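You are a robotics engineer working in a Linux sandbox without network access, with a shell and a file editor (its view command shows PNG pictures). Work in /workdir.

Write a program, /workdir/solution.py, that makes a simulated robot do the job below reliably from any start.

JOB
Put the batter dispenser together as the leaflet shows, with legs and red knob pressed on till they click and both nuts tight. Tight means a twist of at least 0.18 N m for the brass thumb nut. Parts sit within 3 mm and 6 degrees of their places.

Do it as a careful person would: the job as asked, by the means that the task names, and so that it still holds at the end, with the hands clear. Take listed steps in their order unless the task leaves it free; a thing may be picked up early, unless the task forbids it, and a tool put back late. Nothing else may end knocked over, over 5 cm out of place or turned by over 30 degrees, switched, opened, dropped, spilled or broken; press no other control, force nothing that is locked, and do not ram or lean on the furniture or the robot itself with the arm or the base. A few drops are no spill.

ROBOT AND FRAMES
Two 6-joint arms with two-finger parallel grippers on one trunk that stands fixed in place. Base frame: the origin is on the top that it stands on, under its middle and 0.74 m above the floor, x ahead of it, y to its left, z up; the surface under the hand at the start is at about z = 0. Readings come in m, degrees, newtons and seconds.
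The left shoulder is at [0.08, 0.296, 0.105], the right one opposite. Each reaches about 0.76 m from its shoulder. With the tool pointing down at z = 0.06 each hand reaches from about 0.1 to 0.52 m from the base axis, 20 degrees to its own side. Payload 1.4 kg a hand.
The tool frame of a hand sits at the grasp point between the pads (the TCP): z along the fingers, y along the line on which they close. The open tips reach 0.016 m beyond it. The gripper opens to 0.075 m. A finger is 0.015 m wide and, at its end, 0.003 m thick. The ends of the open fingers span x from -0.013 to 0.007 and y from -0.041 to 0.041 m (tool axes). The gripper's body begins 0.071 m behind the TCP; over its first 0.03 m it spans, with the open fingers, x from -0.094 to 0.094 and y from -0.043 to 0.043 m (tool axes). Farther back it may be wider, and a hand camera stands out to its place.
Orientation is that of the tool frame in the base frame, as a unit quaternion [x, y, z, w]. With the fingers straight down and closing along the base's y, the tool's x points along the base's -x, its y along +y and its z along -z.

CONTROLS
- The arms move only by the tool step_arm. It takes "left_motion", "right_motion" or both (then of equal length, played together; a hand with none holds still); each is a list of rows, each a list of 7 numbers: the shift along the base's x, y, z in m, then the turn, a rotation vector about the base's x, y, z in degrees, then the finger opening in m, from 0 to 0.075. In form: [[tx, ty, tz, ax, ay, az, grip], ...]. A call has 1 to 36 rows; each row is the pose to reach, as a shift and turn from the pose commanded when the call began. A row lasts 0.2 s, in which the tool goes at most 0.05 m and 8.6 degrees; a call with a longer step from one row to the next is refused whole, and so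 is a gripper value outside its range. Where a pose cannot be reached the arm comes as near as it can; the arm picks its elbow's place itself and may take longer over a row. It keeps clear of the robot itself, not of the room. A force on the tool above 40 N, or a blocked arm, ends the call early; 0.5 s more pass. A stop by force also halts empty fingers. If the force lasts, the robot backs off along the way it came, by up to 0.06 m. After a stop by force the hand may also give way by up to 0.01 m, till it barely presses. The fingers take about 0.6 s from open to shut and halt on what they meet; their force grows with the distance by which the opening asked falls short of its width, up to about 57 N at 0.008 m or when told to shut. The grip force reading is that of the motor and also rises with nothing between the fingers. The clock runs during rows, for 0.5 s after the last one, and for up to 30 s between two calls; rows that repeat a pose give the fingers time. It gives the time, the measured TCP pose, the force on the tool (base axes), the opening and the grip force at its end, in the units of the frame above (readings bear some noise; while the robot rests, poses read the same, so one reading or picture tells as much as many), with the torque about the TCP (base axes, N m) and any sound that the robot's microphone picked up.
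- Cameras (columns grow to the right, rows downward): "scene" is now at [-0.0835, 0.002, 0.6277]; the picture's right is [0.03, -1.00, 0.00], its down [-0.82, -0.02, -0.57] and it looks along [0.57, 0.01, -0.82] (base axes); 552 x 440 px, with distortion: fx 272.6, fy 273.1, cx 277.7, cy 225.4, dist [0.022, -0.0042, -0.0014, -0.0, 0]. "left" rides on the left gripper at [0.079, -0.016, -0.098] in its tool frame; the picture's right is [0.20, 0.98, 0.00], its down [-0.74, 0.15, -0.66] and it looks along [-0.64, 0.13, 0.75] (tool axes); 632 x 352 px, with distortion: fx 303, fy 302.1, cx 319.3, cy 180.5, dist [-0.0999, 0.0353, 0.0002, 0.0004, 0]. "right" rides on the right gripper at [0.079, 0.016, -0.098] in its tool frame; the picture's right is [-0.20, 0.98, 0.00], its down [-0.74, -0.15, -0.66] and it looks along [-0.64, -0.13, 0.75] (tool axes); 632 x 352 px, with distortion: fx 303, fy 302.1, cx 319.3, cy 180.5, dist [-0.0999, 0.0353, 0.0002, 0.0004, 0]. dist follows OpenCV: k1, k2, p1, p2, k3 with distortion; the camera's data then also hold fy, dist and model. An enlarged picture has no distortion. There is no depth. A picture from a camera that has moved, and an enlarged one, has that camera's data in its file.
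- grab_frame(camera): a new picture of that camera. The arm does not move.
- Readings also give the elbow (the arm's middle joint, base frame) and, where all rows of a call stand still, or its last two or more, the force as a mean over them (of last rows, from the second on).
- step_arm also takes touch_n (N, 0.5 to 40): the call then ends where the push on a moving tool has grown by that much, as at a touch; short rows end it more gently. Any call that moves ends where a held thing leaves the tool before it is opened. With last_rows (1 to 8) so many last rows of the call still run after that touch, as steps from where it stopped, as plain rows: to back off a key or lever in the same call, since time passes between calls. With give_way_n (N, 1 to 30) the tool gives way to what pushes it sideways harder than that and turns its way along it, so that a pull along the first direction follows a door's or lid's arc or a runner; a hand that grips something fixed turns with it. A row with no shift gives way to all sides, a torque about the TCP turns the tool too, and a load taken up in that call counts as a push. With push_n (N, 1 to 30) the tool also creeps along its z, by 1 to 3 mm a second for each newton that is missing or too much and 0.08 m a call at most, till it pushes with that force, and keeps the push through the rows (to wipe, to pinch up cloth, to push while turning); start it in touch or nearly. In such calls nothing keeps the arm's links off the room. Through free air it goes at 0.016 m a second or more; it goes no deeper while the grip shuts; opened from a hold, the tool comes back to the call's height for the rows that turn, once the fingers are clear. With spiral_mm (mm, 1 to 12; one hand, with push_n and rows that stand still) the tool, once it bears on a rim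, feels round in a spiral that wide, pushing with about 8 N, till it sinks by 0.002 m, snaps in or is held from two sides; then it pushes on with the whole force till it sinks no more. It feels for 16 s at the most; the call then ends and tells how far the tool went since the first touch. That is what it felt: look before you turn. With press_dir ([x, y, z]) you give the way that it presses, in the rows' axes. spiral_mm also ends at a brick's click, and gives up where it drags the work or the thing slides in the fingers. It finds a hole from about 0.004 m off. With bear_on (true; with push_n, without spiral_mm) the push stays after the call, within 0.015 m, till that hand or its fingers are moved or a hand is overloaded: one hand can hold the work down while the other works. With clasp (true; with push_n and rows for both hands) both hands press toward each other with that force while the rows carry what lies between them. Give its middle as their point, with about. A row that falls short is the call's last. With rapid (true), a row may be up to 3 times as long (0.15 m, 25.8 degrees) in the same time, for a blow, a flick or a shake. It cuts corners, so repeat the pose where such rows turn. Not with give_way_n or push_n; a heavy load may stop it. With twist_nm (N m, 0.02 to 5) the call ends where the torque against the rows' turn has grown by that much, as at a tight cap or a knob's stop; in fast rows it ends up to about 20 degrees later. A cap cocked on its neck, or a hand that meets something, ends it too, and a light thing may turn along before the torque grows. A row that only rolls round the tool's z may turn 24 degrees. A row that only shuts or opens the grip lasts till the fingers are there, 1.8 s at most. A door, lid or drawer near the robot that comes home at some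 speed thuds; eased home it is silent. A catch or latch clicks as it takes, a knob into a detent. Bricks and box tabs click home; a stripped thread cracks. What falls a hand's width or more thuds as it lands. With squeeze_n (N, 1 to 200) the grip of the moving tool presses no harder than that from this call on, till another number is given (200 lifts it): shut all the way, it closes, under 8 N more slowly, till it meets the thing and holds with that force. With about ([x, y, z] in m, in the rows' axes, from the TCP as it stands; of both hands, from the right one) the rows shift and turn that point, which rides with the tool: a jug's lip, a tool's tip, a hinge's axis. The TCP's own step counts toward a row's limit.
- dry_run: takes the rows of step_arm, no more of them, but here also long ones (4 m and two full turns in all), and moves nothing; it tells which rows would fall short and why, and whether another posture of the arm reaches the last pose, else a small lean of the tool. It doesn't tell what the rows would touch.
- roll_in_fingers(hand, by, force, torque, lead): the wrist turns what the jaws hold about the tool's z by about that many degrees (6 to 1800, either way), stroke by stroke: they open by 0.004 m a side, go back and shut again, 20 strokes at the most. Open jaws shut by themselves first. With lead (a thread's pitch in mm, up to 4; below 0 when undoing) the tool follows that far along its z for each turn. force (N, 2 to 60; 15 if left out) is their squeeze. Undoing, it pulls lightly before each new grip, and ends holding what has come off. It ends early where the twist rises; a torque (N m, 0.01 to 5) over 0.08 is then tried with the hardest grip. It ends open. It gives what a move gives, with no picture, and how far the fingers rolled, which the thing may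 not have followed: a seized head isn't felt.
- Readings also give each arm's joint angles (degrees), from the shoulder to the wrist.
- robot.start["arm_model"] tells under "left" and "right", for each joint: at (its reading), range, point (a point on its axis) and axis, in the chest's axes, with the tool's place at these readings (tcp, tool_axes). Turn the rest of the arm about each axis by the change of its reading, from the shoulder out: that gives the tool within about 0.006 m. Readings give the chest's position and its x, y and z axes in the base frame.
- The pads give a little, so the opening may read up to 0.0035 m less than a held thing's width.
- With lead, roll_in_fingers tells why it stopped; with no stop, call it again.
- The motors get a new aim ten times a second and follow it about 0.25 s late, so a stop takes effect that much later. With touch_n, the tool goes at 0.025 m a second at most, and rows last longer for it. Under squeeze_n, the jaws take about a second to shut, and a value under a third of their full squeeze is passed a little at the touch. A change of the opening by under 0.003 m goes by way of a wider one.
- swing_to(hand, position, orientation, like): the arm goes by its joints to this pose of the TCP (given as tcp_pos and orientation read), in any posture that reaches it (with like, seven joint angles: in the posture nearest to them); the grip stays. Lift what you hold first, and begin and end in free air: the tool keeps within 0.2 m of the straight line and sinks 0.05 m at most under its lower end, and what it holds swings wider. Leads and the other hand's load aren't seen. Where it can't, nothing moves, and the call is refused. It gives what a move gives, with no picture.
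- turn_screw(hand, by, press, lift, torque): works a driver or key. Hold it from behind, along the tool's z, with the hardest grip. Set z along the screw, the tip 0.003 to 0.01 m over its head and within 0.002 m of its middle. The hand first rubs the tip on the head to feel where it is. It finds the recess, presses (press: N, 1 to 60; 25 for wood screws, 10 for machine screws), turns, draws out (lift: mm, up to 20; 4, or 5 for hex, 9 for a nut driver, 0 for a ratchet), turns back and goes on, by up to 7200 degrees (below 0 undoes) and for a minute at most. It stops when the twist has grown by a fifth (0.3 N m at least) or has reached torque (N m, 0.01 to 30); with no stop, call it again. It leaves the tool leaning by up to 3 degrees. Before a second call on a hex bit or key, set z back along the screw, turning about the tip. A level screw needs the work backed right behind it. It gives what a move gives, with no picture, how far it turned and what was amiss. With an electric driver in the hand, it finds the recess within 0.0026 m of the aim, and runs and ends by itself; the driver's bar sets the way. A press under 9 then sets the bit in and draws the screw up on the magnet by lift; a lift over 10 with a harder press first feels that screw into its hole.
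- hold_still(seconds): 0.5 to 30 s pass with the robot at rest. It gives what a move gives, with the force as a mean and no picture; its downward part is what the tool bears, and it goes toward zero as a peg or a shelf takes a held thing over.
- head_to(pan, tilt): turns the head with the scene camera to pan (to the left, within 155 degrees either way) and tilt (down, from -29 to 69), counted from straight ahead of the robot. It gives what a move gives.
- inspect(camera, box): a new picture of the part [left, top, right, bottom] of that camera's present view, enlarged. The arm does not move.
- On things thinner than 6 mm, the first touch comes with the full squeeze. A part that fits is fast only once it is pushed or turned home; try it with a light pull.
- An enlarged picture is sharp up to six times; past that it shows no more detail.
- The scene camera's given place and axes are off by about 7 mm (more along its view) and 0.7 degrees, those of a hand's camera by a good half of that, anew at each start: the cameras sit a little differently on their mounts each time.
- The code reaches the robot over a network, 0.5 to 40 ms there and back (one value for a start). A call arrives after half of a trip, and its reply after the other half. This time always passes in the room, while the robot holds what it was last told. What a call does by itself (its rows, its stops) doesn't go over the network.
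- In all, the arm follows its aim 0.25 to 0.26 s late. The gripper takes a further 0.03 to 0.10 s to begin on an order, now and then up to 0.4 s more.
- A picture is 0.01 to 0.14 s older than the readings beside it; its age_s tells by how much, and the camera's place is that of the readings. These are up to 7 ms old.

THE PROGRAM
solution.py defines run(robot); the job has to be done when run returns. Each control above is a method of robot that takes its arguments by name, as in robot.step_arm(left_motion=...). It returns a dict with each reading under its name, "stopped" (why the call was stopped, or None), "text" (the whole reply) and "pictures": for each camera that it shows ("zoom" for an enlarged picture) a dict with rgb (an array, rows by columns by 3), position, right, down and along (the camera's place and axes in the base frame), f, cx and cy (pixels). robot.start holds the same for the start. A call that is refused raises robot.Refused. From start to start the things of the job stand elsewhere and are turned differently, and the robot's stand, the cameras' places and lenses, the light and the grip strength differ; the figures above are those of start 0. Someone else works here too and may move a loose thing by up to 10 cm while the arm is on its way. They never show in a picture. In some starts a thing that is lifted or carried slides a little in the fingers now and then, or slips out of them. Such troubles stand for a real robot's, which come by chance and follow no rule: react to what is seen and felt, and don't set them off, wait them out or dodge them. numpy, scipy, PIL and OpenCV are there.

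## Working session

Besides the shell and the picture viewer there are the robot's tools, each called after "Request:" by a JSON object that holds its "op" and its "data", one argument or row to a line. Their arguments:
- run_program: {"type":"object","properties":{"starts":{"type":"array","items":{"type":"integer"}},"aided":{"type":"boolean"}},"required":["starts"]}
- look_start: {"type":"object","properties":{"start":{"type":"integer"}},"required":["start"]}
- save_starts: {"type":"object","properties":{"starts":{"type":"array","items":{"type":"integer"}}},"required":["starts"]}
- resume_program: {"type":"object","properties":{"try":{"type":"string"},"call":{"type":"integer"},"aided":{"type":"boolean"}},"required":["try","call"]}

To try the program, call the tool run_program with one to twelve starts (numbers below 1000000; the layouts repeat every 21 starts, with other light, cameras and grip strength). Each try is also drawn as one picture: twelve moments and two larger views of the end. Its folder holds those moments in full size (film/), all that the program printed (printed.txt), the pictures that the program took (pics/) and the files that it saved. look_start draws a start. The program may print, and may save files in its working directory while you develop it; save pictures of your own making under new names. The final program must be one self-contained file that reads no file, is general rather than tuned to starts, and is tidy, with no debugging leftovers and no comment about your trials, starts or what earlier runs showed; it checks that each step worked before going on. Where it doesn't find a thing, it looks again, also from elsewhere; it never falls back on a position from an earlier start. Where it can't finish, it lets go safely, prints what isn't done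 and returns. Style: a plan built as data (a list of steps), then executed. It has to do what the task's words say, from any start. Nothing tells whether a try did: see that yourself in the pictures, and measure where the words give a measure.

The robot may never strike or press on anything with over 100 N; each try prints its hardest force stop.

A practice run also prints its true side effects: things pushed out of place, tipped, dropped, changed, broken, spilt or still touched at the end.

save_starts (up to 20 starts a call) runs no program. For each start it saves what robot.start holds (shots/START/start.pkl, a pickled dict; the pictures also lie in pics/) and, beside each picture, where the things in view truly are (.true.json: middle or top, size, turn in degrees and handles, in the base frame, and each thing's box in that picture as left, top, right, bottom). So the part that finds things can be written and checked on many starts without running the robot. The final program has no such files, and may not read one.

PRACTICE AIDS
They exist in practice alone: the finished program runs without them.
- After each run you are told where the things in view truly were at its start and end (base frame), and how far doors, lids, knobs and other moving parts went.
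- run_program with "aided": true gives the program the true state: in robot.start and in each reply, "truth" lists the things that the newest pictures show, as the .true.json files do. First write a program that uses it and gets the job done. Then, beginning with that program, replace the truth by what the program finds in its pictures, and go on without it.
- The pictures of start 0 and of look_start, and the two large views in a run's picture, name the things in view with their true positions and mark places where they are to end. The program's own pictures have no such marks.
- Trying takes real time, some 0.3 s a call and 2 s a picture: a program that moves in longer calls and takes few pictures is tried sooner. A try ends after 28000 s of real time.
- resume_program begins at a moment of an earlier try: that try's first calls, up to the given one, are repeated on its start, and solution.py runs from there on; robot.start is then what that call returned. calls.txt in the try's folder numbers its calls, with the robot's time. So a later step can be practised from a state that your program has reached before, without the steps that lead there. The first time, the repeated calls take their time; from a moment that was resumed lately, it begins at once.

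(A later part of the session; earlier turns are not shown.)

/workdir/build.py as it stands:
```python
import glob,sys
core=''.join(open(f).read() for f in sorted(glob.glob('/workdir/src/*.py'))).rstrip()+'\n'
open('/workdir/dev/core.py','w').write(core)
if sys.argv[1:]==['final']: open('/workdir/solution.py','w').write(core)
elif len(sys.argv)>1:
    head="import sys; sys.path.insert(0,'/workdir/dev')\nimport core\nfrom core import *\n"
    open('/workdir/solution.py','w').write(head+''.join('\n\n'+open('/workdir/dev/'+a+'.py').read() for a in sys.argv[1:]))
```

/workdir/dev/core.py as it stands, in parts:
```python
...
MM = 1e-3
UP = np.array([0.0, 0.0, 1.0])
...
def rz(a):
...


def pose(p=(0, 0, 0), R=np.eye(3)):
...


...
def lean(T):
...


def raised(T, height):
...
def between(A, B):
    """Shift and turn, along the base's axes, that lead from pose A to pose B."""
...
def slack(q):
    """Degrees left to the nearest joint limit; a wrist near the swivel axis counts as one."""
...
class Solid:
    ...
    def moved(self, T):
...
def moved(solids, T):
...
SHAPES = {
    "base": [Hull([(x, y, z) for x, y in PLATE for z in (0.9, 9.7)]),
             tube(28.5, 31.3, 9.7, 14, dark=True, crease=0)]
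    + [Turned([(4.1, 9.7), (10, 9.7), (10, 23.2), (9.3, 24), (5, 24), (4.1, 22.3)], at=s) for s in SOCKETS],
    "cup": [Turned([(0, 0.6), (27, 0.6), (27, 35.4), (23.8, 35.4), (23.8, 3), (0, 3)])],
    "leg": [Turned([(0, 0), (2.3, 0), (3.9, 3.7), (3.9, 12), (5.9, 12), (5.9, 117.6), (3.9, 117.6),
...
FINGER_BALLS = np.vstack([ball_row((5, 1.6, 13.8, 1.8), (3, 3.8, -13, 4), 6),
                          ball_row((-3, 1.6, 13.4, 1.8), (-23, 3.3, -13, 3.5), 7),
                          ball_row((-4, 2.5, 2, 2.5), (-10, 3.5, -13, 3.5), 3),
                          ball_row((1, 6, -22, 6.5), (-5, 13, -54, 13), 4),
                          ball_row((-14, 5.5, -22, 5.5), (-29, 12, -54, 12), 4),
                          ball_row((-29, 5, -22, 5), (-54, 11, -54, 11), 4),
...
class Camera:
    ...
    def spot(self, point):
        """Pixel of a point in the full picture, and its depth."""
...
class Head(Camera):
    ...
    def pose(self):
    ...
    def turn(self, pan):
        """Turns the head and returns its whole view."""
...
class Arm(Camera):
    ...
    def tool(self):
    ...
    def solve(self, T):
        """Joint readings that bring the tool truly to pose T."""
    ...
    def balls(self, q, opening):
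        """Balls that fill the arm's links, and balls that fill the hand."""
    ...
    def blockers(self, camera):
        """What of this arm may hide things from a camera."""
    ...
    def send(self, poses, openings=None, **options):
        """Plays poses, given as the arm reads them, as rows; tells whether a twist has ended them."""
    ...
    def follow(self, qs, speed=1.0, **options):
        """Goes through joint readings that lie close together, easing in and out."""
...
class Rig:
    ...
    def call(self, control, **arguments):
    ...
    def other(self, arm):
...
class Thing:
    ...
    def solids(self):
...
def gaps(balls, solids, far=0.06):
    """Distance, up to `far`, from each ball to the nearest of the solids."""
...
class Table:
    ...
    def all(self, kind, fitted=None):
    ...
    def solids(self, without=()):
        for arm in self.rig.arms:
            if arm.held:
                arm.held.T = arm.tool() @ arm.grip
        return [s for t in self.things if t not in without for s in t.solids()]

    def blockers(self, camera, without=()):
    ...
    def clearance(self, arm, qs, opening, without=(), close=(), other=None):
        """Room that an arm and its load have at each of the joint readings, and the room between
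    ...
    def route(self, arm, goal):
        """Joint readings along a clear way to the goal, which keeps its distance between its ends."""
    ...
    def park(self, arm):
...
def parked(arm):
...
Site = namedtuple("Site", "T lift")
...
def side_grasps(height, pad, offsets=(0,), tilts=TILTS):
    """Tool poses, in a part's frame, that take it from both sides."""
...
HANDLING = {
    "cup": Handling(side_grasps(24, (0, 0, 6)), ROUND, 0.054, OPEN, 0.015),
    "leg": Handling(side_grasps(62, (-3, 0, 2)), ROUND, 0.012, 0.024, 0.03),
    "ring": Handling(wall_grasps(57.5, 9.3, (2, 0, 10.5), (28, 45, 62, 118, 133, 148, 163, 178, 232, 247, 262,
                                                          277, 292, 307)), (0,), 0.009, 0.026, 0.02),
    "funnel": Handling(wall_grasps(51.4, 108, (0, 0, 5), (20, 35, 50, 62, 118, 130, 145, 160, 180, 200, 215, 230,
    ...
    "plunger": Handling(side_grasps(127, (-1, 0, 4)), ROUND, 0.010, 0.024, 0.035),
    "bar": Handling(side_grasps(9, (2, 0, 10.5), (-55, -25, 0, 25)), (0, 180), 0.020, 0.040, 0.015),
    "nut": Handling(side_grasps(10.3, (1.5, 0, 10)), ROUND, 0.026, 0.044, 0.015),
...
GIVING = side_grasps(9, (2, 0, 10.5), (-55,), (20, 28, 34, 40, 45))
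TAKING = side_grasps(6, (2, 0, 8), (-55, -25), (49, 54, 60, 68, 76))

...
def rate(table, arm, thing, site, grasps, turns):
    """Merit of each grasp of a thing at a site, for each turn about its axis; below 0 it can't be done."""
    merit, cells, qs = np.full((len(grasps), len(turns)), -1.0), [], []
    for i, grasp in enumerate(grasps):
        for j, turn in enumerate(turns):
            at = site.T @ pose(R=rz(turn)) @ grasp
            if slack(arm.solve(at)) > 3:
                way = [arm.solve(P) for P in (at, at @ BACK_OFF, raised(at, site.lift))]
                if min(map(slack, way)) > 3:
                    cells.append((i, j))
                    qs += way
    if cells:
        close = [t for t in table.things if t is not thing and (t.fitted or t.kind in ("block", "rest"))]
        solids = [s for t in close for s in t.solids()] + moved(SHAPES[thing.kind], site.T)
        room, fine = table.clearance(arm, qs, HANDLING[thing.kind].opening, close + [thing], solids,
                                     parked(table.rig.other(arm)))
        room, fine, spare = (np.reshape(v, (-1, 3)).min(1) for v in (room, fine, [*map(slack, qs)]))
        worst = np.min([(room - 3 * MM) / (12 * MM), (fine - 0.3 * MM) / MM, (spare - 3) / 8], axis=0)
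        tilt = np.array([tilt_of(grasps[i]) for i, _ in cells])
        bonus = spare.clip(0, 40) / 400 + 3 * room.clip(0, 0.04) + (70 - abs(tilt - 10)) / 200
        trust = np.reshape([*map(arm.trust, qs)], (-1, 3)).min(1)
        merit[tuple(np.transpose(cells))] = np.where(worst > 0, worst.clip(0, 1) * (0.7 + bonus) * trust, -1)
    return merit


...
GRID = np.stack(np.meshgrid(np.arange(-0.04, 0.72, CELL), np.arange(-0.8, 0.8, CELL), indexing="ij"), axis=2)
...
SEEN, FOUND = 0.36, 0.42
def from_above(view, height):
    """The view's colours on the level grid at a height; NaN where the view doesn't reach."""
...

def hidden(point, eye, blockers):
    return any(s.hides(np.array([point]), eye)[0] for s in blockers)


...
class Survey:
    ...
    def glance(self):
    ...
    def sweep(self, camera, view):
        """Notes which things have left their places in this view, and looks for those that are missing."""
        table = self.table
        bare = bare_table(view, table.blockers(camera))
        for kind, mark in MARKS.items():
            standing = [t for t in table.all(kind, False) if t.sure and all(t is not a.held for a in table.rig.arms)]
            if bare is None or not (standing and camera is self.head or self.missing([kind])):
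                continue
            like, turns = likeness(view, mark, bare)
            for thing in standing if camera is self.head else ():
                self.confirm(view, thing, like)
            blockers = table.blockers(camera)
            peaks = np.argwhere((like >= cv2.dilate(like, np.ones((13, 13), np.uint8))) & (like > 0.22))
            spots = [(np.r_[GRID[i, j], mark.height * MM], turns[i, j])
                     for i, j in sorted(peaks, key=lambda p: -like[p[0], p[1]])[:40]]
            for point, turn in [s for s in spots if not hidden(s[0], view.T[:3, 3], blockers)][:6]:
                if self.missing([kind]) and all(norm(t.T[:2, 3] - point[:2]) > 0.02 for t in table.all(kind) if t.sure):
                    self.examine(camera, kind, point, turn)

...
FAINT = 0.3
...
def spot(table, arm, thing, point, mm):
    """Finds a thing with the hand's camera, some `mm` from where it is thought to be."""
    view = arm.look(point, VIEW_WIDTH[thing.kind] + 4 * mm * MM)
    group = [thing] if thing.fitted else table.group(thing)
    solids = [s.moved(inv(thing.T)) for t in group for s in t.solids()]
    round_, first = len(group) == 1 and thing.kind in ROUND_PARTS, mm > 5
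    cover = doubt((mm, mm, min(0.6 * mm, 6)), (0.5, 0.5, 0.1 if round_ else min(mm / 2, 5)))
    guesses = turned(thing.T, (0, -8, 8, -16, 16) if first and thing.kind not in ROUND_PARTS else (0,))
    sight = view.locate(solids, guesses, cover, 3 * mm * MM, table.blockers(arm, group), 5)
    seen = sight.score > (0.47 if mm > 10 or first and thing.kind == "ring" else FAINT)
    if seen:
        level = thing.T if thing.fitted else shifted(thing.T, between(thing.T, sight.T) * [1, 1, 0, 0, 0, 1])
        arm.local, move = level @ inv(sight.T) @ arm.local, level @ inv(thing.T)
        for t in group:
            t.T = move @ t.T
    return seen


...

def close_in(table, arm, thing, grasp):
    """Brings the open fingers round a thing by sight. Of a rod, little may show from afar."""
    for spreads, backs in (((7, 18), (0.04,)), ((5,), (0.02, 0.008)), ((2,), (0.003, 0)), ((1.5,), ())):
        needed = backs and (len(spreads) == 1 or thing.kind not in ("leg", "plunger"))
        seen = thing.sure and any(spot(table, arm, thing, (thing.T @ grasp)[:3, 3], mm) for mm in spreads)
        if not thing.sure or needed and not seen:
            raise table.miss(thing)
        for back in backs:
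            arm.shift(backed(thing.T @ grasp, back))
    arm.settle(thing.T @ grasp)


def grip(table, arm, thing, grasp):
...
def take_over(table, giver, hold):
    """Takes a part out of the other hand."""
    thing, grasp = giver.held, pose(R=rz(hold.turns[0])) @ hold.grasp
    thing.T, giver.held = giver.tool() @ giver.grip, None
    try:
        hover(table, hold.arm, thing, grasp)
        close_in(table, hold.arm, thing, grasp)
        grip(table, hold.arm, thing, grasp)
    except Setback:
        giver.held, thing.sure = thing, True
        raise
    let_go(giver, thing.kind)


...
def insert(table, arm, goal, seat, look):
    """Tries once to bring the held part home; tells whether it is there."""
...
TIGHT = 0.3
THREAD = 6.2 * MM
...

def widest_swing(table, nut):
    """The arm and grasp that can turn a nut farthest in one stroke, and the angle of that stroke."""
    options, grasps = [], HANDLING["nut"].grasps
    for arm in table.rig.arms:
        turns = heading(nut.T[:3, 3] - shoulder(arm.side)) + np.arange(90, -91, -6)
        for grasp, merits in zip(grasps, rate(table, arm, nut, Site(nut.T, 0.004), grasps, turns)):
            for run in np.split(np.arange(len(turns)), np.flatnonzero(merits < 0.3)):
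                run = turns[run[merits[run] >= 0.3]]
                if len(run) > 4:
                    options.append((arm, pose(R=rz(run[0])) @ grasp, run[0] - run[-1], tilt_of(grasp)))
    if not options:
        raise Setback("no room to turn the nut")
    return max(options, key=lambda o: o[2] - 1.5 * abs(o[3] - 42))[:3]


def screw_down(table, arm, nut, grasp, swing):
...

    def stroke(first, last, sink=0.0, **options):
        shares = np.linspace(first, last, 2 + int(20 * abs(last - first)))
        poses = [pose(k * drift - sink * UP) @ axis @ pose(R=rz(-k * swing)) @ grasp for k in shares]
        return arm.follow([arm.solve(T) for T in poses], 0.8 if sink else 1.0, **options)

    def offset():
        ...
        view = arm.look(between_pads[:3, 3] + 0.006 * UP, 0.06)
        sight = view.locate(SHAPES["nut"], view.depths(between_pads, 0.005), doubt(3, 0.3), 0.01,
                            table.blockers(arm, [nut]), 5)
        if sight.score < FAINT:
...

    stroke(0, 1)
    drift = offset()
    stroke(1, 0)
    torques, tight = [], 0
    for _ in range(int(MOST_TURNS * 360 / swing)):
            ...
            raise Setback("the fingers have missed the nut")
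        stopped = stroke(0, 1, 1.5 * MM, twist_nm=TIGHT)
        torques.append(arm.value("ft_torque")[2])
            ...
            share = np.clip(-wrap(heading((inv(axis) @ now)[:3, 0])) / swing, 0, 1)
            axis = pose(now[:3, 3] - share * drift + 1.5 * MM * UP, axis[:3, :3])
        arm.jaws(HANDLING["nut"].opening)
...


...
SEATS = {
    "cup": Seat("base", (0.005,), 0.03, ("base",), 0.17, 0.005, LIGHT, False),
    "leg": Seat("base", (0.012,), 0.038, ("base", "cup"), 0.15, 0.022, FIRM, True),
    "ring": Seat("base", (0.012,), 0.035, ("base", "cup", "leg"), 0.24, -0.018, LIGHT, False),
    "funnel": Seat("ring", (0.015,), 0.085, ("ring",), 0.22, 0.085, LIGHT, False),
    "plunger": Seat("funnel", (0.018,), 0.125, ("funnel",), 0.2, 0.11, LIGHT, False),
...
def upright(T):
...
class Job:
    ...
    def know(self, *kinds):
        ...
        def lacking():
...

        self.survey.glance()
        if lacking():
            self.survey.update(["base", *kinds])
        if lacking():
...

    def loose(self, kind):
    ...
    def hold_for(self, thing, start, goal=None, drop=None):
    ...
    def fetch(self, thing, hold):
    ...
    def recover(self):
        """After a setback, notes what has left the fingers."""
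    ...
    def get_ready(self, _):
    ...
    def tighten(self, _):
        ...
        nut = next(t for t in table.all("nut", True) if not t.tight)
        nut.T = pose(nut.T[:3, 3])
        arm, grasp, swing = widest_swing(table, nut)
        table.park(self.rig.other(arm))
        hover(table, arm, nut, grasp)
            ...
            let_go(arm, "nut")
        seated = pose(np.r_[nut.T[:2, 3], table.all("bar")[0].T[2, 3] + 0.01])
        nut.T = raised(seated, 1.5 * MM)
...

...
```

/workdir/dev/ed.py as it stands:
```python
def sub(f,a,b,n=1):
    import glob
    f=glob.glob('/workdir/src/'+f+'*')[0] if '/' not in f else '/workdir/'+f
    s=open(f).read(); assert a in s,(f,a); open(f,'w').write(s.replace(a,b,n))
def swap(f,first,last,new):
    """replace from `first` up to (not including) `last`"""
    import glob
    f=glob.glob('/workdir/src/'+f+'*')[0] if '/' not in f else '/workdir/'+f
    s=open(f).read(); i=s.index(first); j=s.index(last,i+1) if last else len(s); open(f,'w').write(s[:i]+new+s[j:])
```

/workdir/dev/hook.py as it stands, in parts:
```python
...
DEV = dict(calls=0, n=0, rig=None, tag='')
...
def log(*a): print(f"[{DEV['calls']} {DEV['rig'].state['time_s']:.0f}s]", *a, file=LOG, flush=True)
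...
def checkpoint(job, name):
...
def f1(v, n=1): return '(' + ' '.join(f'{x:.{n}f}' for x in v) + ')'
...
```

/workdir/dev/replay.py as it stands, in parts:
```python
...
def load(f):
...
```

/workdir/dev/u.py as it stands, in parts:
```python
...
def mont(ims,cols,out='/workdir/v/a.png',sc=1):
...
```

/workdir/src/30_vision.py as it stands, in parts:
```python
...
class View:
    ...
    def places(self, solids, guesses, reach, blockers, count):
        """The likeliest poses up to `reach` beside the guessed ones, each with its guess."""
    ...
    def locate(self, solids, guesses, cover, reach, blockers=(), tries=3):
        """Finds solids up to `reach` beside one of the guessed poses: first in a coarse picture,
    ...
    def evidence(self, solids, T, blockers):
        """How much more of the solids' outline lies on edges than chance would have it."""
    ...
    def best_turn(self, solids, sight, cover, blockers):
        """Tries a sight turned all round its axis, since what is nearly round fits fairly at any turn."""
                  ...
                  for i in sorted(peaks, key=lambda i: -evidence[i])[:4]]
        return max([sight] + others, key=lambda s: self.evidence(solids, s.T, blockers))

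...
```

View /workdir/v/a.png

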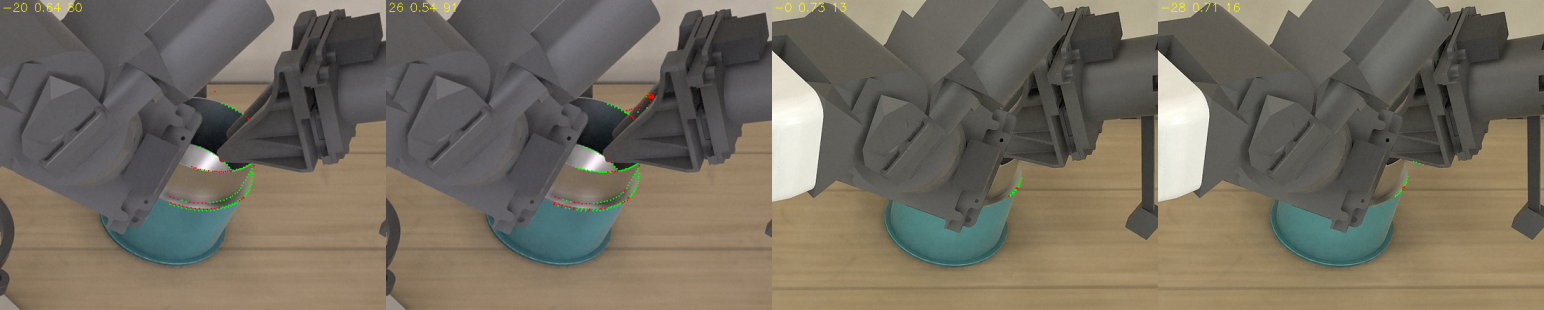

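```bash
cd /workdir/dev; python3 - <<'E'
from ed import *
sub('30','''        return max([sight] + others, key=lambda s: self.evidence(solids, s.T, blockers))''',
'''        return max([sight] + others, key=lambda s: self.evidence(solids, s.T, blockers) * (1.1 if s is sight else 1))''')
# ring's turn is checked again from near
sub('80','''    sight = view.locate(solids, guesses, cover, 3 * mm * MM, table.blockers(arm, group), 5)
    seen = sight.score > (0.47 if mm > 10 or first and thing.kind == "ring" else FAINT)
''','''    blockers = table.blockers(arm, group)
    sight = view.locate(solids, guesses, cover, 3 * mm * MM, blockers, 5)
    seen = sight.score > (0.47 if mm > 10 else FAINT)
    if first and thing.kind == "ring":
        sight = view.best_turn(solids, sight, cover, blockers)
        seen = sight.score > FOUND and abs(between(thing.T, sight.T)[5]) < 25
''')
# candidates on the table first
sub('70','''def hidden(point, eye, blockers):''','''def surroundings(view, bare):
    """How much of what lies round each cell of the grid is bare table."""
    return cv2.blur((abs(from_above(view, 0) - bare) < (0.45, 0.12, 0.15)).all(2).astype(np.float32), (81, 81))


def hidden(point, eye, blockers):''')
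sub('70','''            spots = [(np.r_[GRID[i, j], mark.height * MM], turns[i, j])
                     for i, j in sorted(peaks, key=lambda p: -like[p[0], p[1]])[:40]]''','''            promise = like * (0.1 + surroundings(view, bare).clip(0, 0.4))
            spots = [(np.r_[GRID[i, j], mark.height * MM], turns[i, j])
                     for i, j in sorted(peaks, key=lambda p: -promise[p[0], p[1]])[:40]]''')
# shut fingers
sub('60','''        solids = [s for t in close for s in t.solids()] + moved(SHAPES[thing.kind], site.T)
        room, fine = table.clearance(arm, qs, HANDLING[thing.kind].opening, close + [thing], solids,
                                     parked(table.rig.other(arm)))
        room, fine, spare = (np.reshape(v, (-1, 3)).min(1) for v in (room, fine, [*map(slack, qs)]))
''','''        solids, handling = [s for t in close for s in t.solids()], HANDLING[thing.kind]
        room, fine = table.clearance(arm, qs, handling.opening, close + [thing],
                                     solids + moved(SHAPES[thing.kind], site.T), parked(table.rig.other(arm)))
        room, fine, spare = (np.reshape(v, (-1, 3)).min(1) for v in (room, fine, [*map(slack, qs)]))
        shut = np.array([arm.balls(q, handling.width)[1][:2 * len(FINGER_BALLS)] for q in qs[::3]])
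        fine = np.minimum(fine, gaps(shut, solids).min(1))
''')
sub('60','''TAKING = side_grasps(6, (2, 0, 8), (-55, -25), (49, 54, 60, 68, 76))''','''TAKING = [grasp for height, tilt in ((3, 49), (4, 54), (5.5, 60), (7, 66))
          for grasp in side_grasps(height, (-4.4, 0, 14.2), (-55, -45), (tilt,))]''')
sub('60','(0, 180), 0.020, 0.040, 0.015)','(0, 180), 0.020, 0.044, 0.015)')
# take-over
sub('80','''def close_in(table, arm, thing, grasp):
    """Brings the open fingers round a thing by sight. Of a rod, little may show from afar."""
    for spreads, backs in (((7, 18), (0.04,)), ((5,), (0.02, 0.008)), ((2,), (0.003, 0)), ((1.5,), ())):
        needed = backs and (len(spreads) == 1 or thing.kind not in ("leg", "plunger"))
        seen = thing.sure and any(spot(table, arm, thing, (thing.T @ grasp)[:3, 3], mm) for mm in spreads)
        if not thing.sure or needed and not seen:
''','''def close_in(table, arm, thing, grasp):
    """Brings the open fingers round a thing by sight. Of a rod, little may show from afar; of a bar
    in the other hand, little from near."""
    needed = (1, 2) if thing.kind in ("leg", "plunger") else (0,) if lifted(thing) else (0, 1, 2)
    stages = (((7, 18), (0.04,)), ((5,), (0.02, 0.008)), ((2,), (0.003, 0)), ((1.5,), ()))
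    for stage, (spreads, backs) in enumerate(stages):
        seen = thing.sure and any(spot(table, arm, thing, (thing.T @ grasp)[:3, 3], mm) for mm in spreads)
        if not thing.sure or stage in needed and not seen:
''')
sub('80','''(0,) if lifted(thing) else (0, 1, 2)''','''(0,) if passed else (0, 1, 2)''')
sub('80','def close_in(table, arm, thing, grasp):','def close_in(table, arm, thing, grasp, passed=False):')
sub('80','''of a bar
    in the other hand, little from near."""''','''of a bar
    that is `passed` end on, little from near."""''')
sub('80','''        close_in(table, hold.arm, thing, grasp)
        grip(table, hold.arm, thing, grasp)
    except Setback:
        giver.held, thing.sure = thing, True
''','''        close_in(table, hold.arm, thing, grasp, passed=True)
        grip(table, hold.arm, thing, grasp)
    except Setback:
        giver.held, thing.sure = thing, True
        table.park(hold.arm)
''')
# nut
sub('80','''        for grasp, merits in zip(grasps, rate(table, arm, nut, Site(nut.T, 0.004), grasps, turns)):''',
'''        for grasp, merits in zip(grasps, rate(table, arm, nut, Site(seated, THREAD + 0.004), grasps, turns)):''')
sub('80','def widest_swing(table, nut):','def widest_swing(table, nut, seated):')
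sub('80','''    def stroke(first, last, sink=0.0, **options):
        shares = np.linspace(first, last, 2 + int(20 * abs(last - first)))
        poses = [pose(k * drift - sink * UP) @ axis @ pose(R=rz(-k * swing)) @ grasp for k in shares]
        return arm.follow([arm.solve(T) for T in poses], 0.8 if sink else 1.0, **options)
''','''    def stroke(first, last, **options):
        """Gripping, the hand follows the nut down; open, it keeps well above the bar."""
        shares = np.linspace(first, last, 2 + int(20 * abs(last - first)))
        heights = np.full(len(shares), -MM) if options else 3 * MM * np.minimum(4 * shares, 1)
        poses = [pose(k * drift + z * UP) @ axis @ pose(R=rz(-k * swing)) @ grasp for k, z in zip(shares, heights)]
        return arm.follow([arm.solve(T) for T in poses], 0.8 if options else 1.0, **options)
''')
sub('80','''    drift = offset()
    stroke(1, 0)
''','''    far = offset() + 3 * MM * UP
    stroke(1, 0)
    drift = far - offset()
''')
sub('80','stroke(0, 1, 1.5 * MM, twist_nm=TIGHT)','stroke(0, 1, twist_nm=TIGHT)')
sub('80','share * drift + 1.5 * MM * UP','share * drift + MM * UP')
sub('90','''        nut.T = pose(nut.T[:3, 3])
        arm, grasp, swing = widest_swing(table, nut)
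''','''        nut.T, top = pose(nut.T[:3, 3]), table.all("bar")[0].T[2, 3] + 0.01
        arm, grasp, swing = widest_swing(table, nut, pose(np.r_[nut.T[:2, 3], top]))
''')
sub('90','''        seated = pose(np.r_[nut.T[:2, 3], table.all("bar")[0].T[2, 3] + 0.01])''','''        seated = pose(np.r_[nut.T[:2, 3], top])''')
sub('90','''        self.survey.glance()
        if lacking():
            self.survey.update''','''        for arm in self.rig.arms:
            arm.local = pose()
        self.survey.glance()
        if lacking():
            self.survey.update''')
E
cd ..; python3 build.py; python3 tools/names.py | tail -5; export OMP_NUM_THREADS=1; python3 dev/replay.py 032_start45 191 192 193 198 199;  python3 dev/replay.py 032_start61 | cut -c1-2500; grep -a -h "SWING" runs/03[12]_start*/log.txt | awk '{print $5,$6}' | sort | uniq -c | sort -k1nr | tr '\n' ';'
```

```text
unused local base in built
unused local yaws in spots
unused globals ['_', 'run']
unused methods []
long lines [] lines 2151
/032_start45 191:0.64>0.62(0.8) 192:0.48>0.56(5.8) 193:0.28>0.27(0.8) 198:0.63>0.60(1.3) 199:0.22>0.52(1.3)
/032_start61 219:0.69>0.73(0.1) 220:0.49>0.56(0.2) 225:0.52>0.56(0.1) 226:0.57>0.61(0.5) 227:0.77>0.68(0.4) 228:0.70>0.75(0.2) 233:0.50>0.60(0.0) 239:0.49>0.60(0.0) 245:0.48>0.58(0.0) 251:0.48>0.59(0.0) 257:0.48>0.59(0.2) 263:0.45>0.55(0.0) 269:0.47>0.58(0.0) 275:0.54>0.64(0.0) 281:0.52>0.62(0.0) 287:0.51>0.62(0.0) 293:0.53>0.65(0.0) 299:0.49>0.59(0.0) 305:0.51>0.61(0.0) 311:0.53>0.63(0.0) 317:0.55>0.61(0.3) 323:0.49>0.60(0.0) 329:0.53>0.63(0.0) 335:0.49>0.59(0.0) 341:0.51>0.61(0.0) 347:0.47>0.58(0.0) 353:0.47>0.56(0.0) 359:0.49>0.60(0.0) 365:0.55>0.66(0.0) 371:0.47>0.58(0.0) 377:0.49>0.61(0.0) 383:0.52>0.64(0.0) 389:0.66>0.61(1.6) 401:0.50>0.67(1.4) 413:0.44>0.55(0.9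) 425:0.56>0.53(0.0) 431:0.52>0.64(0.0) 437:0.49>0.60(0.3) 443:0.64>0.60(1.5) 449:0.53>0.58(0.9) 461:0.46>0.54(0.1) 467:0.49>0.59(0.0) 473:0.50>0.61(0.0) 479:0.48>0.59(0.4) 485:0.49>0.60(0.0) 491:0.54>0.65(0.0) 494:0.60>0.63(0.2) 497:0.46>0.56(0.0) 503:0.48>0.60(0.0) 509:0.50>0.61(0.0) 515:0.45>0.53(0.0) 521:0.48>0.58(0.0) 527:0.51>0.62(0.0) 533:0.47>0.55(0.0) 539:0.48>0.60(0.0) 545:0.48>0.59(0.0) 557:0.50>0.61(0.0) 569:0.49>0.60(0.0) 575:0.51>0.63(0.0) 581:0.44>0.54(0.0) 587:0.53>0.65(0.0) 593:0.51>0.63(0.0) 605:0.48>0.58(0.0) 611:0.55>0.63(1.6) 617:0.40>0.54(0.0) 623:0.48>0.59(0.0) 629:0.51>0.63(0.0) 641:0.48>0.59(0.0) 647:0.53>0.65(0.0)
     16 96.0 45;      9 102.0 45;      3 102.0 49;      3 108.0 54;      3 90.0 45;      2 84.0 45;      1 108.0 45;      1 108.0 49;      1 78.0 45;      1 84.0 54;      1 90.0 40;
```

```bash
cd /workdir; python3 tools/lg.py 032_start50 "STEP 13" "STEP 14" 2>&1 | grep -B3 -A2 "SETBACK\|SWING" | cut -c1-130 | head -30; echo; python3 tools/lg.py 032_start49 "STEP 9" "" 2>&1 | head -12 | cut -c1-330;  grep -a -h -B3 "left the tool" runs/031_start11/log.txt | cut -c1-260 | head -5; grep -a -h "out of reach" runs/032_start4[34]/log.txt | cut -c1-260
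```

```text
[626 1076s] STEP 13 tighten nut 2
[627 1076s] SWING right 102.0 49
305:r.54/6 s.56/3 r.66/1 s.71/0 | [630 1084s] placed (0.3 0.1 0.2 -0.5 -0.3 -0.0)
309:r.67/2 r.62/2 r.64/2 r.65/0 r.53/7 r.64/7 | [651 1118s] stroke False F(-0.3 -2.6 0.0) a-r(-1.6 3.6 -7.0) w24.7
--
327:r.58/8 | [722 1271s] stroke False F(0.1 -6.9 -0.5) a-r(0.1 3.6 -3.2) w24.7
328:r.62/3 | [728 1284s] stroke False F(0.6 -2.2 -0.2) a-r(-0.2 2.0 -4.6) w24.6
329:r.59/1 | [734 1296s] stroke False F(-2.3 -9.7 0.3) a-r(0.8 4.1 -8.9) w24.4
330:r.39/12 | [739 1304s] SETBACK the fingers have missed the nut
[742 1308s] SWING right 102.0 49
331:r.54/6 s.51/3 r.60/4 s.69/1 | [745 1310s] placed (-0.1 -0.4 -4.2 -0.1 0.0 -0.0)
335:r.62/3 r.58/2 r.61/1 r.63/1 r.56/6 r.63/4 | [764 1341s] stroke False F(-0.2 -8.0 -4.9) a-r(-0.7 0.2 -2.0) w24.4
--
342:r.59/1 | [775 1363s] stroke False F(-0.5 -9.8 -6.5) a-r(1.9 -0.0 -1.5) w24.7
343:r.58/1 | [780 1374s] stroke False F(0.5 6.7 5.4) a-r(1.5 0.0 -3.1) w24.4
344:r.54/1 | [786 1386s] stroke False F(-1.6 4.6 2.6) a-r(-0.4 0.1 -0.6) w24.4
345:r.32/10 | [791 1394s] SETBACK the fingers have missed the nut
[794 1397s] SWING right 102.0 49
346:r.48/4 s.52/2 r.60/5 s.72/2 | [797 1400s] placed (-0.4 -0.5 -5.4 -0.2 -0.0 -0.0)
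350:r.60/4 r.60/2 r.62/1 r.60/1 r.52/5 r.61/8 | [814 1429s] reply step_arm stopped in row 8 (right hand): the torque grew by the a

[345 574s] STEP 9 lay the bar over plunger and studs
[346 574s] HOLD bar 0.66 left 40 [0, 0] (229 209 0)
191:l.71/2 l.72/0 l.60/1 l.59/1 | [360 597s] picked F(1.9 2.7 -3.7) a-r(0.4 -0.7 2.8) w19.2 off (0.0 0.0 -1.0 0.0 -0.1 0.0)
[362 600s] reply step_arm stopped in row 9 (left hand): the held thing left the tool; the commanded pose is now the measured one {'stopped in row 9 (l
[362 600s] SETBACK stopped in row 9 (left hand): the held thing left the tool; the commanded pose is now the measured one
195:s.13/4 s.21/6 s.16/0 s.13/3 s.13/2 s.23/5 l.28/1 l.29/4 l.28/3 l.22/6 l.27/2 s.16/2 s.16/5 s.24/5 s.21/4 s.12/3 s.13/2 s.36/13 s.24/15 s.09/23 s.05/2 s.16/7 s.16/8 s.29/5 s.20/3 s.26/6 s.26/5 l.46/11 | [406 634s] HOLD bar 0.60 left 45 [0, 0] (45 784 0)
223:l.45/2 l.23/6 | [412 644s] MISS bar
[412 644s] SETBACK the bar is not where it was
225:s.11/8 s.15/5 s.23/8 s.28/6 s.29/7 s.15/4 s.14/1 s.21/4 s.11/5 s.28/6 s.31/12 s.13/2 s.18/1 s.08/22 s.11/23 s.19/3 s.34/8 s.29/5 s.16/5 s.22/5 s.17/8 l.46/14 | [447 672s] HOLD bar 0.60 left 45 [0, 0] (56 782 0)
247:l.45/2 l.22/5 | [453 682s] MISS bar
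[453 682s] SETBACK the bar is not where it was
249:s.13/10 s.14/4 s.20/4 s.14/4 s.29/4 s.15/8 s.15/2 s.22/6 s.14/9 s.27/7 s.19/5 s.13/2 s.15/2 s.06/8 s.20/2 s.29/6 s.24/9 s.16/3 s.33/3 s.22/6 l.46/14 | [486 713s] HOLD bar 0.60 left 45 [0, 0] (56 782 -0)
[240 404s]    see 116 right 7solids 0.59 574 (0.1 -0.1 0.2 0.3 -0.2 -0.1)
[243 407s]    see 117 right 7solids 0.56 600 (-1.2 0.6 -0.4 0.1 -0.1 0.3)
[245 411s] picked  F(-0.1 -0.6 -2.2) M(-0.01 -0.01 0.00) a-r(1.9 1.8 8.9) w8.2 off (0.4 0.0 -0.9 0.0 -0.0 0.0)
[247 415s]    reply step_arm stopped in row 10 (right hand): the held thing left the tool; the commanded pose is now the measured one {'stopped in row 10 (right hand)': 'the held thing left the tool; the commanded pose is now the measured one'}
[247 415s] SETBACK stopped in row 10 (right hand): the held thing left the tool; the commanded pose is now the measured one
[813 1461s]    reply step_arm None {'left hand out of reach, approached as far as the arm can': 'row 20 (row 20: the arm would meet the other arm; short by 0.019 m and 0.0 degrees)'}
[813 1461s] SETBACK left hand out of reach, approached as far as the arm can
[323 561s]    reply step_arm None {'left hand out of reach, approached as far as the arm can': 'row 26 (row 26: joint 4 at its end (1 is at the shoulder); short by 0.007 m and 3.0 degrees)'}
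[323 561s] SETBACK left hand out of reach, approached as far as the arm can
```

```bash
cd /workdir/dev; python3 - <<'E'
from ed import *
sub('60','''TAKING = [grasp for height, tilt in ((3, 49), (4, 54), (5.5, 60), (7, 66))
          for grasp in side_grasps(height, (-4.4, 0, 14.2), (-55, -45), (tilt,))]''','''TAKING = side_grasps(6, (2, 0, 8), (-37, -25), (49, 54, 60, 68, 76))''')
E
cat > e7.py <<'E'
def run(robot):
    job = Job(robot); DEV['keep'] = 0; job.get_ready(0); table = job.table; out = []
    def shots(tag):
        for a in job.rig.arms: table.park(a)
        L = []
        for pan in (0, 35, -35):
            v = job.rig.head.turn(pan); L.append((pan, cv2.imencode('.png', v.rgb)[1], v.T, v.f, v.centre, job.rig.state.get('truth')))
        pickle.dump(L, open(f'{tag}.pkl', 'wb'))
    shots('before')
    for kind in ('knob', 'nut', 'nut', 'bar', 'cup', 'ring', 'leg', 'leg', 'leg', 'plunger', 'funnel'):
        try:
            for a in job.rig.arms: a.local = pose()
            if not job.loose(kind): continue
            goal = upright(table.all('base')[0].T @ places(kind)[0])
            thing, hold = max(((t, job.hold_for(t, t.T, goal)) for t in job.loose(kind)), key=lambda o: o[1].merit)
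            if not hold.arm: hold = job.hold_for(thing, thing.T); hold = hold._replace(turns=hold.turns * 2)
            arm = hold.arm; job.fetch(thing, hold)
            q = arm.solve(raised(goal @ pose(R=rz(hold.turns[1])) @ hold.grasp, SEATS[kind].drop))
            if slack(q) < 0: q = parked(arm)
            arm.aim = arm.read; send = arm.send
            def cut(poses, **k):
                poses = poses[:10]; return send(poses, [0.0] * 7 + [HANDLING[kind].opening + 0.01 * (kind != 'cup')] * 3)
            arm.send = cut
            try: arm.follow(table.route(arm, q), 0.7)
            finally: del arm.send
            T = arm.tool() @ arm.grip; arm.held = None; table.things.remove(thing); job.rig.call('hold_still', seconds=2.0)
            log('DROPPED', kind, f1(T[:3, 3] * 1e3, 0), round(lean(T)))
            arm.local = pose(); table.park(arm)
        except Setback as e: log('skip', kind, e); job.recover()
        if kind in ('cup', 'plunger', 'funnel'): shots('after_' + kind)
    checkpoint(job, 'end')
E
cd ..; python3 build.py hook e7; python3 tools/names.py | tail -3
```

```text
unused globals ['_', 'run']
unused methods []
long lines [] lines 2150
```

Request:
{"op": "run_program", "data": {
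  "starts": [63,65,68,70,71,73],
  "aided": true
}}

```text
start 63: the program crashed; ended at 56 s after 38 calls; force stops 0; side effects: none; picture: runs/033_start63/film.png
truly, at the start (base frame, m): dispenser base middle [0.255, -0.029, 0.012], turned -108.0 degrees; drip cup middle [0.282, 0.394, 0.018], turned 159.0 degrees; carrier ring middle [0.257, 0.241, 0.014], turned -72.0 degrees; batter funnel middle [0.52, -0.265, 0.07], turned -127.0 degrees; valve plunger middle [0.435, 0.16, 0.078], turned -81.0 degrees; guide bar middle [0.354, -0.339, 0.005], turned -79.0 degrees; dispenser leg middle [0.412, 0.302, 0.075], turned -81.0 degrees; dispenser leg middle [0.424, 0.25, 0.075], turned -81.0 degrees; dispenser leg middle [0.427, 0.207, 0.075], turned -81.0 degrees; brass thumb nut middle [0.086, -0.142, 0.007], turned 37.0 degrees; brass thumb nut middle [0.274, -0.259, 0.007], turned 61.0 degrees; red plunger knob middle [0.426, -0.09, 0.013], turned 143.0 degrees; drying block middle [0.423, 0.231, 0.011], turned -81.0 degrees; funnel rest middle [0.547, -0.229, 0.038], turned -117.0 degrees; dispenser leaflet middle [0.614, 0.341, 0.133], turned -93.0 degrees
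truly, at the end (base frame, m): dispenser base middle [0.179, 0.004, 0.012], turned -108.0 degrees; drip cup middle [0.282, 0.394, 0.018], turned 159.0 degrees; carrier ring middle [0.257, 0.241, 0.014], turned -72.0 degrees; batter funnel middle [0.52, -0.265, 0.07], turned -127.0 degrees; valve plunger middle [0.435, 0.16, 0.078], turned -81.0 degrees; guide bar middle [0.354, -0.339, 0.005], turned -79.0 degrees; dispenser leg middle [0.412, 0.302, 0.075], turned -81.0 degrees; dispenser leg middle [0.424, 0.25, 0.075], turned -81.0 degrees; dispenser leg middle [0.427, 0.207, 0.075], turned -81.0 degrees; brass thumb nut middle [0.086, -0.142, 0.007], turned 37.0 degrees; brass thumb nut middle [0.274, -0.259, 0.007], turned 61.0 degrees; red plunger knob middle [0.426, -0.09, 0.013], turned 143.0 degrees
Traceback (most recent call last):
  File "solution.py", line 105, in run
    job = Job(robot); DEV['keep'] = 0; job.get_ready(0); table = job.table; out = []
                                       ~~~~~~~~~~~~~^^^
  File "/workdir/dev/core.py", line 2043, in get_ready
    calibrate(self.table, arm)
    ~~~~~~~~~^^^^^^^^^^^^^^^^^
  File "/workdir/dev/core.py", line 1424, in calibrate
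    raise table.miss(base)
core.Setback: the base is not where it was

start 65: the program ran to its end; ended at 419 s after 269 calls; force stops 0; side effects: none; picture: runs/033_start65/film.png
truly, at the start (base frame, m): dispenser base middle [0.349, 0.239, 0.012], turned 86.0 degrees; drip cup middle [0.174, 0.226, 0.018], turned -167.0 degrees; carrier ring middle [0.148, 0.488, 0.014], turned 59.0 degrees; batter funnel middle [0.37, -0.055, 0.07], turned -100.0 degrees; valve plunger middle [0.352, 0.446, 0.078], turned -114.0 degrees; guide bar middle [0.146, 0.04, 0.005], turned 26.0 degrees; dispenser leg middle [0.411, 0.578, 0.075], turned -114.0 degrees; dispenser leg middle [0.391, 0.534, 0.075], turned -114.0 degrees; dispenser leg middle [0.371, 0.49, 0.075], turned -114.0 degrees; brass thumb nut middle [0.274, -0.21, 0.007], turned 55.0 degrees; brass thumb nut middle [0.219, -0.094, 0.007], turned 177.0 degrees; red plunger knob middle [0.287, 0.104, 0.013], turned 122.0 degrees; drying block middle [0.381, 0.512, 0.011], turned -114.0 degrees; funnel rest middle [0.377, -0.012, 0.038], turned -90.0 degrees; dispenser leaflet middle [0.57, 0.552, 0.133], turned -88.0 degrees
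truly, at the end (base frame, m): dispenser base middle [0.349, 0.239, 0.012], turned 86.0 degrees; drip cup middle [0.234, 0.216, 0.018], turned -143.0 degrees; carrier ring middle [0.217, 0.416, 0.014], turned 66.0 degrees; batter funnel middle [0.404, 0.021, 0.065], turned -91.0 degrees; valve plunger middle [0.302, 0.292, 0.015], turned 4.0 degrees; guide bar middle [0.18, 0.012, 0.005], turned 47.0 degrees; dispenser leg middle [0.45, 0.634, 0.006], turned -162.0 degrees; dispenser leg middle [0.44, 0.496, 0.006], turned -2.0 degrees; brass thumb nut middle [0.265, -0.147, 0.007], turned 154.0 degrees; red plunger knob middle [0.242, 0.073, 0.013], turned 129.0 degrees

start 68: the program ran to its end; ended at 472 s after 341 calls; force stops 0; side effects: none; picture: runs/033_start68/film.png
truly, at the start (base frame, m): dispenser base middle [0.176, 0.089, 0.012], turned 176.0 degrees; drip cup middle [0.301, 0.467, 0.018], turned -141.0 degrees; carrier ring middle [0.228, 0.306, 0.014], turned -48.0 degrees; batter funnel middle [0.545, -0.136, 0.07], turned -98.0 degrees; valve plunger middle [0.442, 0.287, 0.078], turned -96.0 degrees; guide bar middle [0.407, 0.125, 0.005], turned 68.0 degrees; dispenser leg middle [0.457, 0.43, 0.075], turned -96.0 degrees; dispenser leg middle [0.452, 0.382, 0.075], turned -96.0 degrees; dispenser leg middle [0.447, 0.335, 0.075], turned -96.0 degrees; brass thumb nut middle [0.43, -0.233, 0.007], turned -79.0 degrees; brass thumb nut middle [0.266, -0.085, 0.007], turned -109.0 degrees; red plunger knob middle [0.127, -0.147, 0.013], turned -137.0 degrees; funnel rest middle [0.552, -0.092, 0.038], turned -88.0 degrees; drying block middle [0.45, 0.359, 0.011], turned -96.0 degrees; dispenser leaflet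 middle [0.625, 0.415, 0.133], turned -90.0 degrees
truly, at the end (base frame, m): dispenser base middle [0.176, 0.089, 0.012], turned 176.0 degrees; drip cup middle [0.348, 0.319, 0.018], turned -173.0 degrees; carrier ring middle [0.294, 0.257, 0.034], turned -58.0 degrees; batter funnel middle [0.34, -0.091, 0.035], turned -100.0 degrees; valve plunger middle [0.34, 0.117, 0.008], turned -41.0 degrees; guide bar middle [0.305, 0.143, 0.005], turned 68.0 degrees; dispenser leg middle [0.454, 0.511, 0.006], turned 40.0 degrees; dispenser leg middle [0.495, 0.415, 0.006], turned 168.0 degrees; dispenser leg middle [0.509, 0.407, 0.006], turned -11.0 degrees; brass thumb nut middle [0.406, -0.123, 0.007], turned -58.0 degrees; brass thumb nut middle [0.228, -0.009, 0.013], turned 176.0 degrees; red plunger knob middle [0.199, -0.106, 0.013], turned -143.0 degrees

start 70: the program ran to its end; ended at 379 s after 247 calls; force stops 0; side effects: none; picture: runs/033_start70/film.png
truly, at the start (base frame, m): dispenser base middle [0.523, 0.082, 0.012], turned -90.0 degrees; drip cup middle [0.297, 0.515, 0.018], turned 17.0 degrees; carrier ring middle [0.207, 0.369, 0.014], turned 93.0 degrees; batter funnel middle [0.398, -0.23, 0.07], turned -91.0 degrees; valve plunger middle [0.373, 0.21, 0.078], turned -92.0 degrees; guide bar middle [0.227, 0.21, 0.005], turned -169.0 degrees; dispenser leg middle [0.379, 0.354, 0.075], turned -92.0 degrees; dispenser leg middle [0.377, 0.306, 0.075], turned -92.0 degrees; dispenser leg middle [0.375, 0.258, 0.075], turned -92.0 degrees; brass thumb nut middle [0.309, -0.059, 0.007], turned -95.0 degrees; brass thumb nut middle [0.138, 0.105, 0.007], turned -144.0 degrees; red plunger knob middle [0.32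, 0.122, 0.013], turned 137.0 degrees; drying block middle [0.376, 0.282, 0.011], turned -92.0 degrees; funnel rest middle [0.399, -0.185, 0.038], turned -81.0 degrees; dispenser leaflet middle [0.548, 0.45, 0.133], turned -85.0 degrees
truly, at the end (base frame, m): dispenser base middle [0.523, 0.082, 0.012], turned -90.0 degrees; drip cup middle [0.422, 0.471, 0.018], turned 8.0 degrees; carrier ring middle [0.215, 0.382, 0.014], turned 103.0 degrees; batter funnel middle [0.474, -0.099, 0.035], turned -111.0 degrees; valve plunger middle [0.531, 0.129, 0.018], turned -75.0 degrees; guide bar middle [0.227, 0.21, 0.005], turned -169.0 degrees; dispenser leg middle [0.415, 0.231, 0.006], turned 6.0 degrees; dispenser leg middle [0.543, 0.197, 0.011], turned 61.0 degrees; dispenser leg middle [0.409, 0.105, 0.006], turned 163.0 degrees; brass thumb nut middle [0.337, -0.115, 0.007], turned -99.0 degrees; brass thumb nut middle [0.266, 0.053, 0.007], turned -73.0 degrees; red plunger knob middle [0.351, 0.036, 0.013], turned 133.0 degrees

start 71: the program ran to its end; ended at 427 s after 291 calls; force stops 0; side effects: none; picture: runs/033_start71/film.png
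truly, at the start (base frame, m): dispenser base middle [0.331, 0.138, 0.012], turned -100.0 degrees; drip cup middle [0.377, 0.538, 0.018], turned 27.0 degrees; carrier ring middle [0.161, 0.465, 0.014], turned 64.0 degrees; batter funnel middle [0.43, -0.143, 0.07], turned -89.0 degrees; valve plunger middle [0.401, 0.295, 0.078], turned -88.0 degrees; guide bar middle [0.121, -0.086, 0.005], turned 60.0 degrees; dispenser leg middle [0.395, 0.439, 0.075], turned -88.0 degrees; dispenser leg middle [0.397, 0.391, 0.075], turned -88.0 degrees; dispenser leg middle [0.399, 0.343, 0.075], turned -88.0 degrees; brass thumb nut middle [0.322, -0.196, 0.007], turned 115.0 degrees; brass thumb nut middle [0.252, -0.077, 0.007], turned 50.0 degrees; red plunger knob middle [0.107, 0.143, 0.013], turned -6.0 degrees; funnel rest middle [0.429, -0.099, 0.038], turned -79.0 degrees; drying block middle [0.398, 0.367, 0.011], turned -88.0 degrees; dispenser leaflet middle [0.552, 0.44, 0.133], turned -92.0 degrees
truly, at the end (base frame, m): dispenser base middle [0.331, 0.138, 0.012], turned -100.0 degrees; drip cup middle [0.417, 0.547, 0.018], turned 48.0 degrees; carrier ring middle [0.247, 0.463, 0.014], turned 37.0 degrees; batter funnel middle [0.375, -0.029, 0.069], turned -88.0 degrees; valve plunger middle [0.299, 0.124, 0.02], turned -37.0 degrees; guide bar middle [0.19, -0.064, 0.005], turned 88.0 degrees; dispenser leg middle [0.442, 0.503, 0.006], turned -11.0 degrees; dispenser leg middle [0.435, 0.26, 0.006], turned -7.0 degrees; dispenser leg middle [0.418, 0.357, 0.028], turned -149.0 degrees; brass thumb nut middle [0.41, -0.266, 0.007], turned 121.0 degrees; brass thumb nut middle [0.312, -0.062, 0.007], turned 56.0 degrees; red plunger knob middle [0.173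, 0.147, 0.013], turned -26.0 degrees

start 73: the program ran to its end; ended at 413 s after 268 calls; force stops 0; side effects: none; picture: runs/033_start73/film.png
truly, at the start (base frame, m): dispenser base middle [0.409, 0.003, 0.012], turned -98.0 degrees; drip cup middle [0.306, 0.415, 0.018], turned -106.0 degrees; carrier ring middle [0.187, 0.146, 0.014], turned 159.0 degrees; batter funnel middle [0.428, -0.29, 0.07], turned -118.0 degrees; valve plunger middle [0.426, 0.191, 0.078], turned -89.0 degrees; guide bar middle [0.169, -0.161, 0.005], turned 13.0 degrees; dispenser leg middle [0.423, 0.335, 0.075], turned -89.0 degrees; dispenser leg middle [0.424, 0.287, 0.075], turned -89.0 degrees; dispenser leg middle [0.425, 0.239, 0.075], turned -89.0 degrees; brass thumb nut middle [0.242, -0.361, 0.007], turned -72.0 degrees; brass thumb nut middle [0.354, -0.131, 0.007], turned -127.0 degrees; red plunger knob middle [0.269, -0.013, 0.013], turned -102.0 degrees; funnel rest middle [0.449, -0.252, 0.038], turned -105.0 degrees; drying block middle [0.425, 0.263, 0.011], turned -89.0 degrees; dispenser leaflet middle [0.577, 0.349, 0.133], turned -88.0 degrees
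truly, at the end (base frame, m): dispenser base middle [0.409, 0.003, 0.012], turned -98.0 degrees; drip cup middle [0.415, 0.463, 0.018], turned -106.0 degrees; carrier ring middle [0.238, 0.113, 0.014], turned -171.0 degrees; batter funnel middle [0.428, -0.184, 0.066], turned -90.0 degrees; valve plunger middle [0.405, 0.026, 0.02], turned -21.0 degrees; guide bar middle [0.169, -0.161, 0.005], turned 13.0 degrees; dispenser leg middle [0.456, 0.337, 0.006], turned -178.0 degrees; dispenser leg middle [0.414, 0.281, 0.028], turned -138.0 degrees; dispenser leg middle [0.394, 0.147, 0.006], turned -124.0 degrees; brass thumb nut middle [0.318, -0.326, 0.007], turned -41.0 degrees; brass thumb nut middle [0.399, -0.065, 0.017], turned -106.0 degrees; red plunger knob middle [0.232, 0.021, 0.013], turned -100.0 degrees
```

```bash
cd /workdir; grep -a -h "DROPPED\|skip" runs/033_start*/log.txt | sed 's/\[.*s\] //; s/DROPPED //' | tr '\n' ';' | cut -c1-2200; export OMP_NUM_THREADS=1; cat > /tmp/a.py <<'E'
import sys; sys.path.insert(0,'/workdir/dev')
from u import *
ims=[]
for s in (65,68,70,71,73):
    L=pickle.load(open(f'runs/033_start{s}/after_funnel.pkl','rb'))
    im=cv2.imdecode(L[0][1],1)[...,::-1]; ims.append(cv2.resize(im[20:330,40:480].copy(),None,fx=1.5,fy=1.5,interpolation=cv2.INTER_CUBIC))
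ims.append(cv2.resize(cv2.imread('runs/033_start63/pics/'+sorted(__import__('os').listdir('runs/033_start63/pics'))[3].replace('.json','.png')),(584,465)))
mont(ims,2)
E
python3 /tmp/a.py; ls runs/033_start63/pics | head
```

```text
skip knob the knob is not where it was;nut (258 -39 248) 26;nut (345 -83 174) 8;bar (192 41 115) 4;cup (279 227 74) 0;ring (246 382 183) 10;leg (440 493 148) 14;leg (466 416 189) 28;leg (430 378 181) 23;plunger (381 298 174) 1;funnel (486 142 272) 36;knob (169 -22 191) 2;nut (181 26 203) 2;nut (357 -78 142) 5;bar (237 130 194) 2;cup (298 274 106) 7;ring (258 246 99) 9;leg (509 369 152) 16;leg (499 313 152) 16;leg (486 256 150) 16;plunger (342 142 145) 2;funnel (399 7 161) 9;skip knob the knob is not where it was;nut (470 -31 163) 5;nut (328 47 158) 6;skip bar left hand out of reach, approached as far as the arm can;cup (447 410 162) 18;ring (260 373 167) 37;leg (476 268 258) 18;leg (511 176 182) 9;leg (498 124 170) 7;plunger (485 98 184) 2;funnel (489 -34 157) 3;knob (250 190 182) 2;nut (351 14 182) 9;nut (400 -157 191) 23;bar (234 -27 129) 2;cup (502 498 230) 40;ring (289 478 185) 25;leg (483 366 215) 37;leg (487 304 229) 29;leg (466 256 148) 20;plunger (334 158 193) 0;funnel (374 92 181) 4;knob (373 10 205) 3;nut (430 -45 174) 5;nut (313 -309 142) 7;skip bar right hand out of reach, approached as far as the arm can;cup (449 416 208) 27;ring (269 104 106) 11;leg (556 202 234) 29;leg (540 179 255) 32;leg (497 66 150) 13;plunger (414 10 189) 0;funnel (442 -53 164) 4;
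000_left.json
000_left.png
000_right.json
000_right.png
000_scene.json
000_scene.png
007_zoom.json
007_zoom.png
008_zoom.json
008_zoom.png
```

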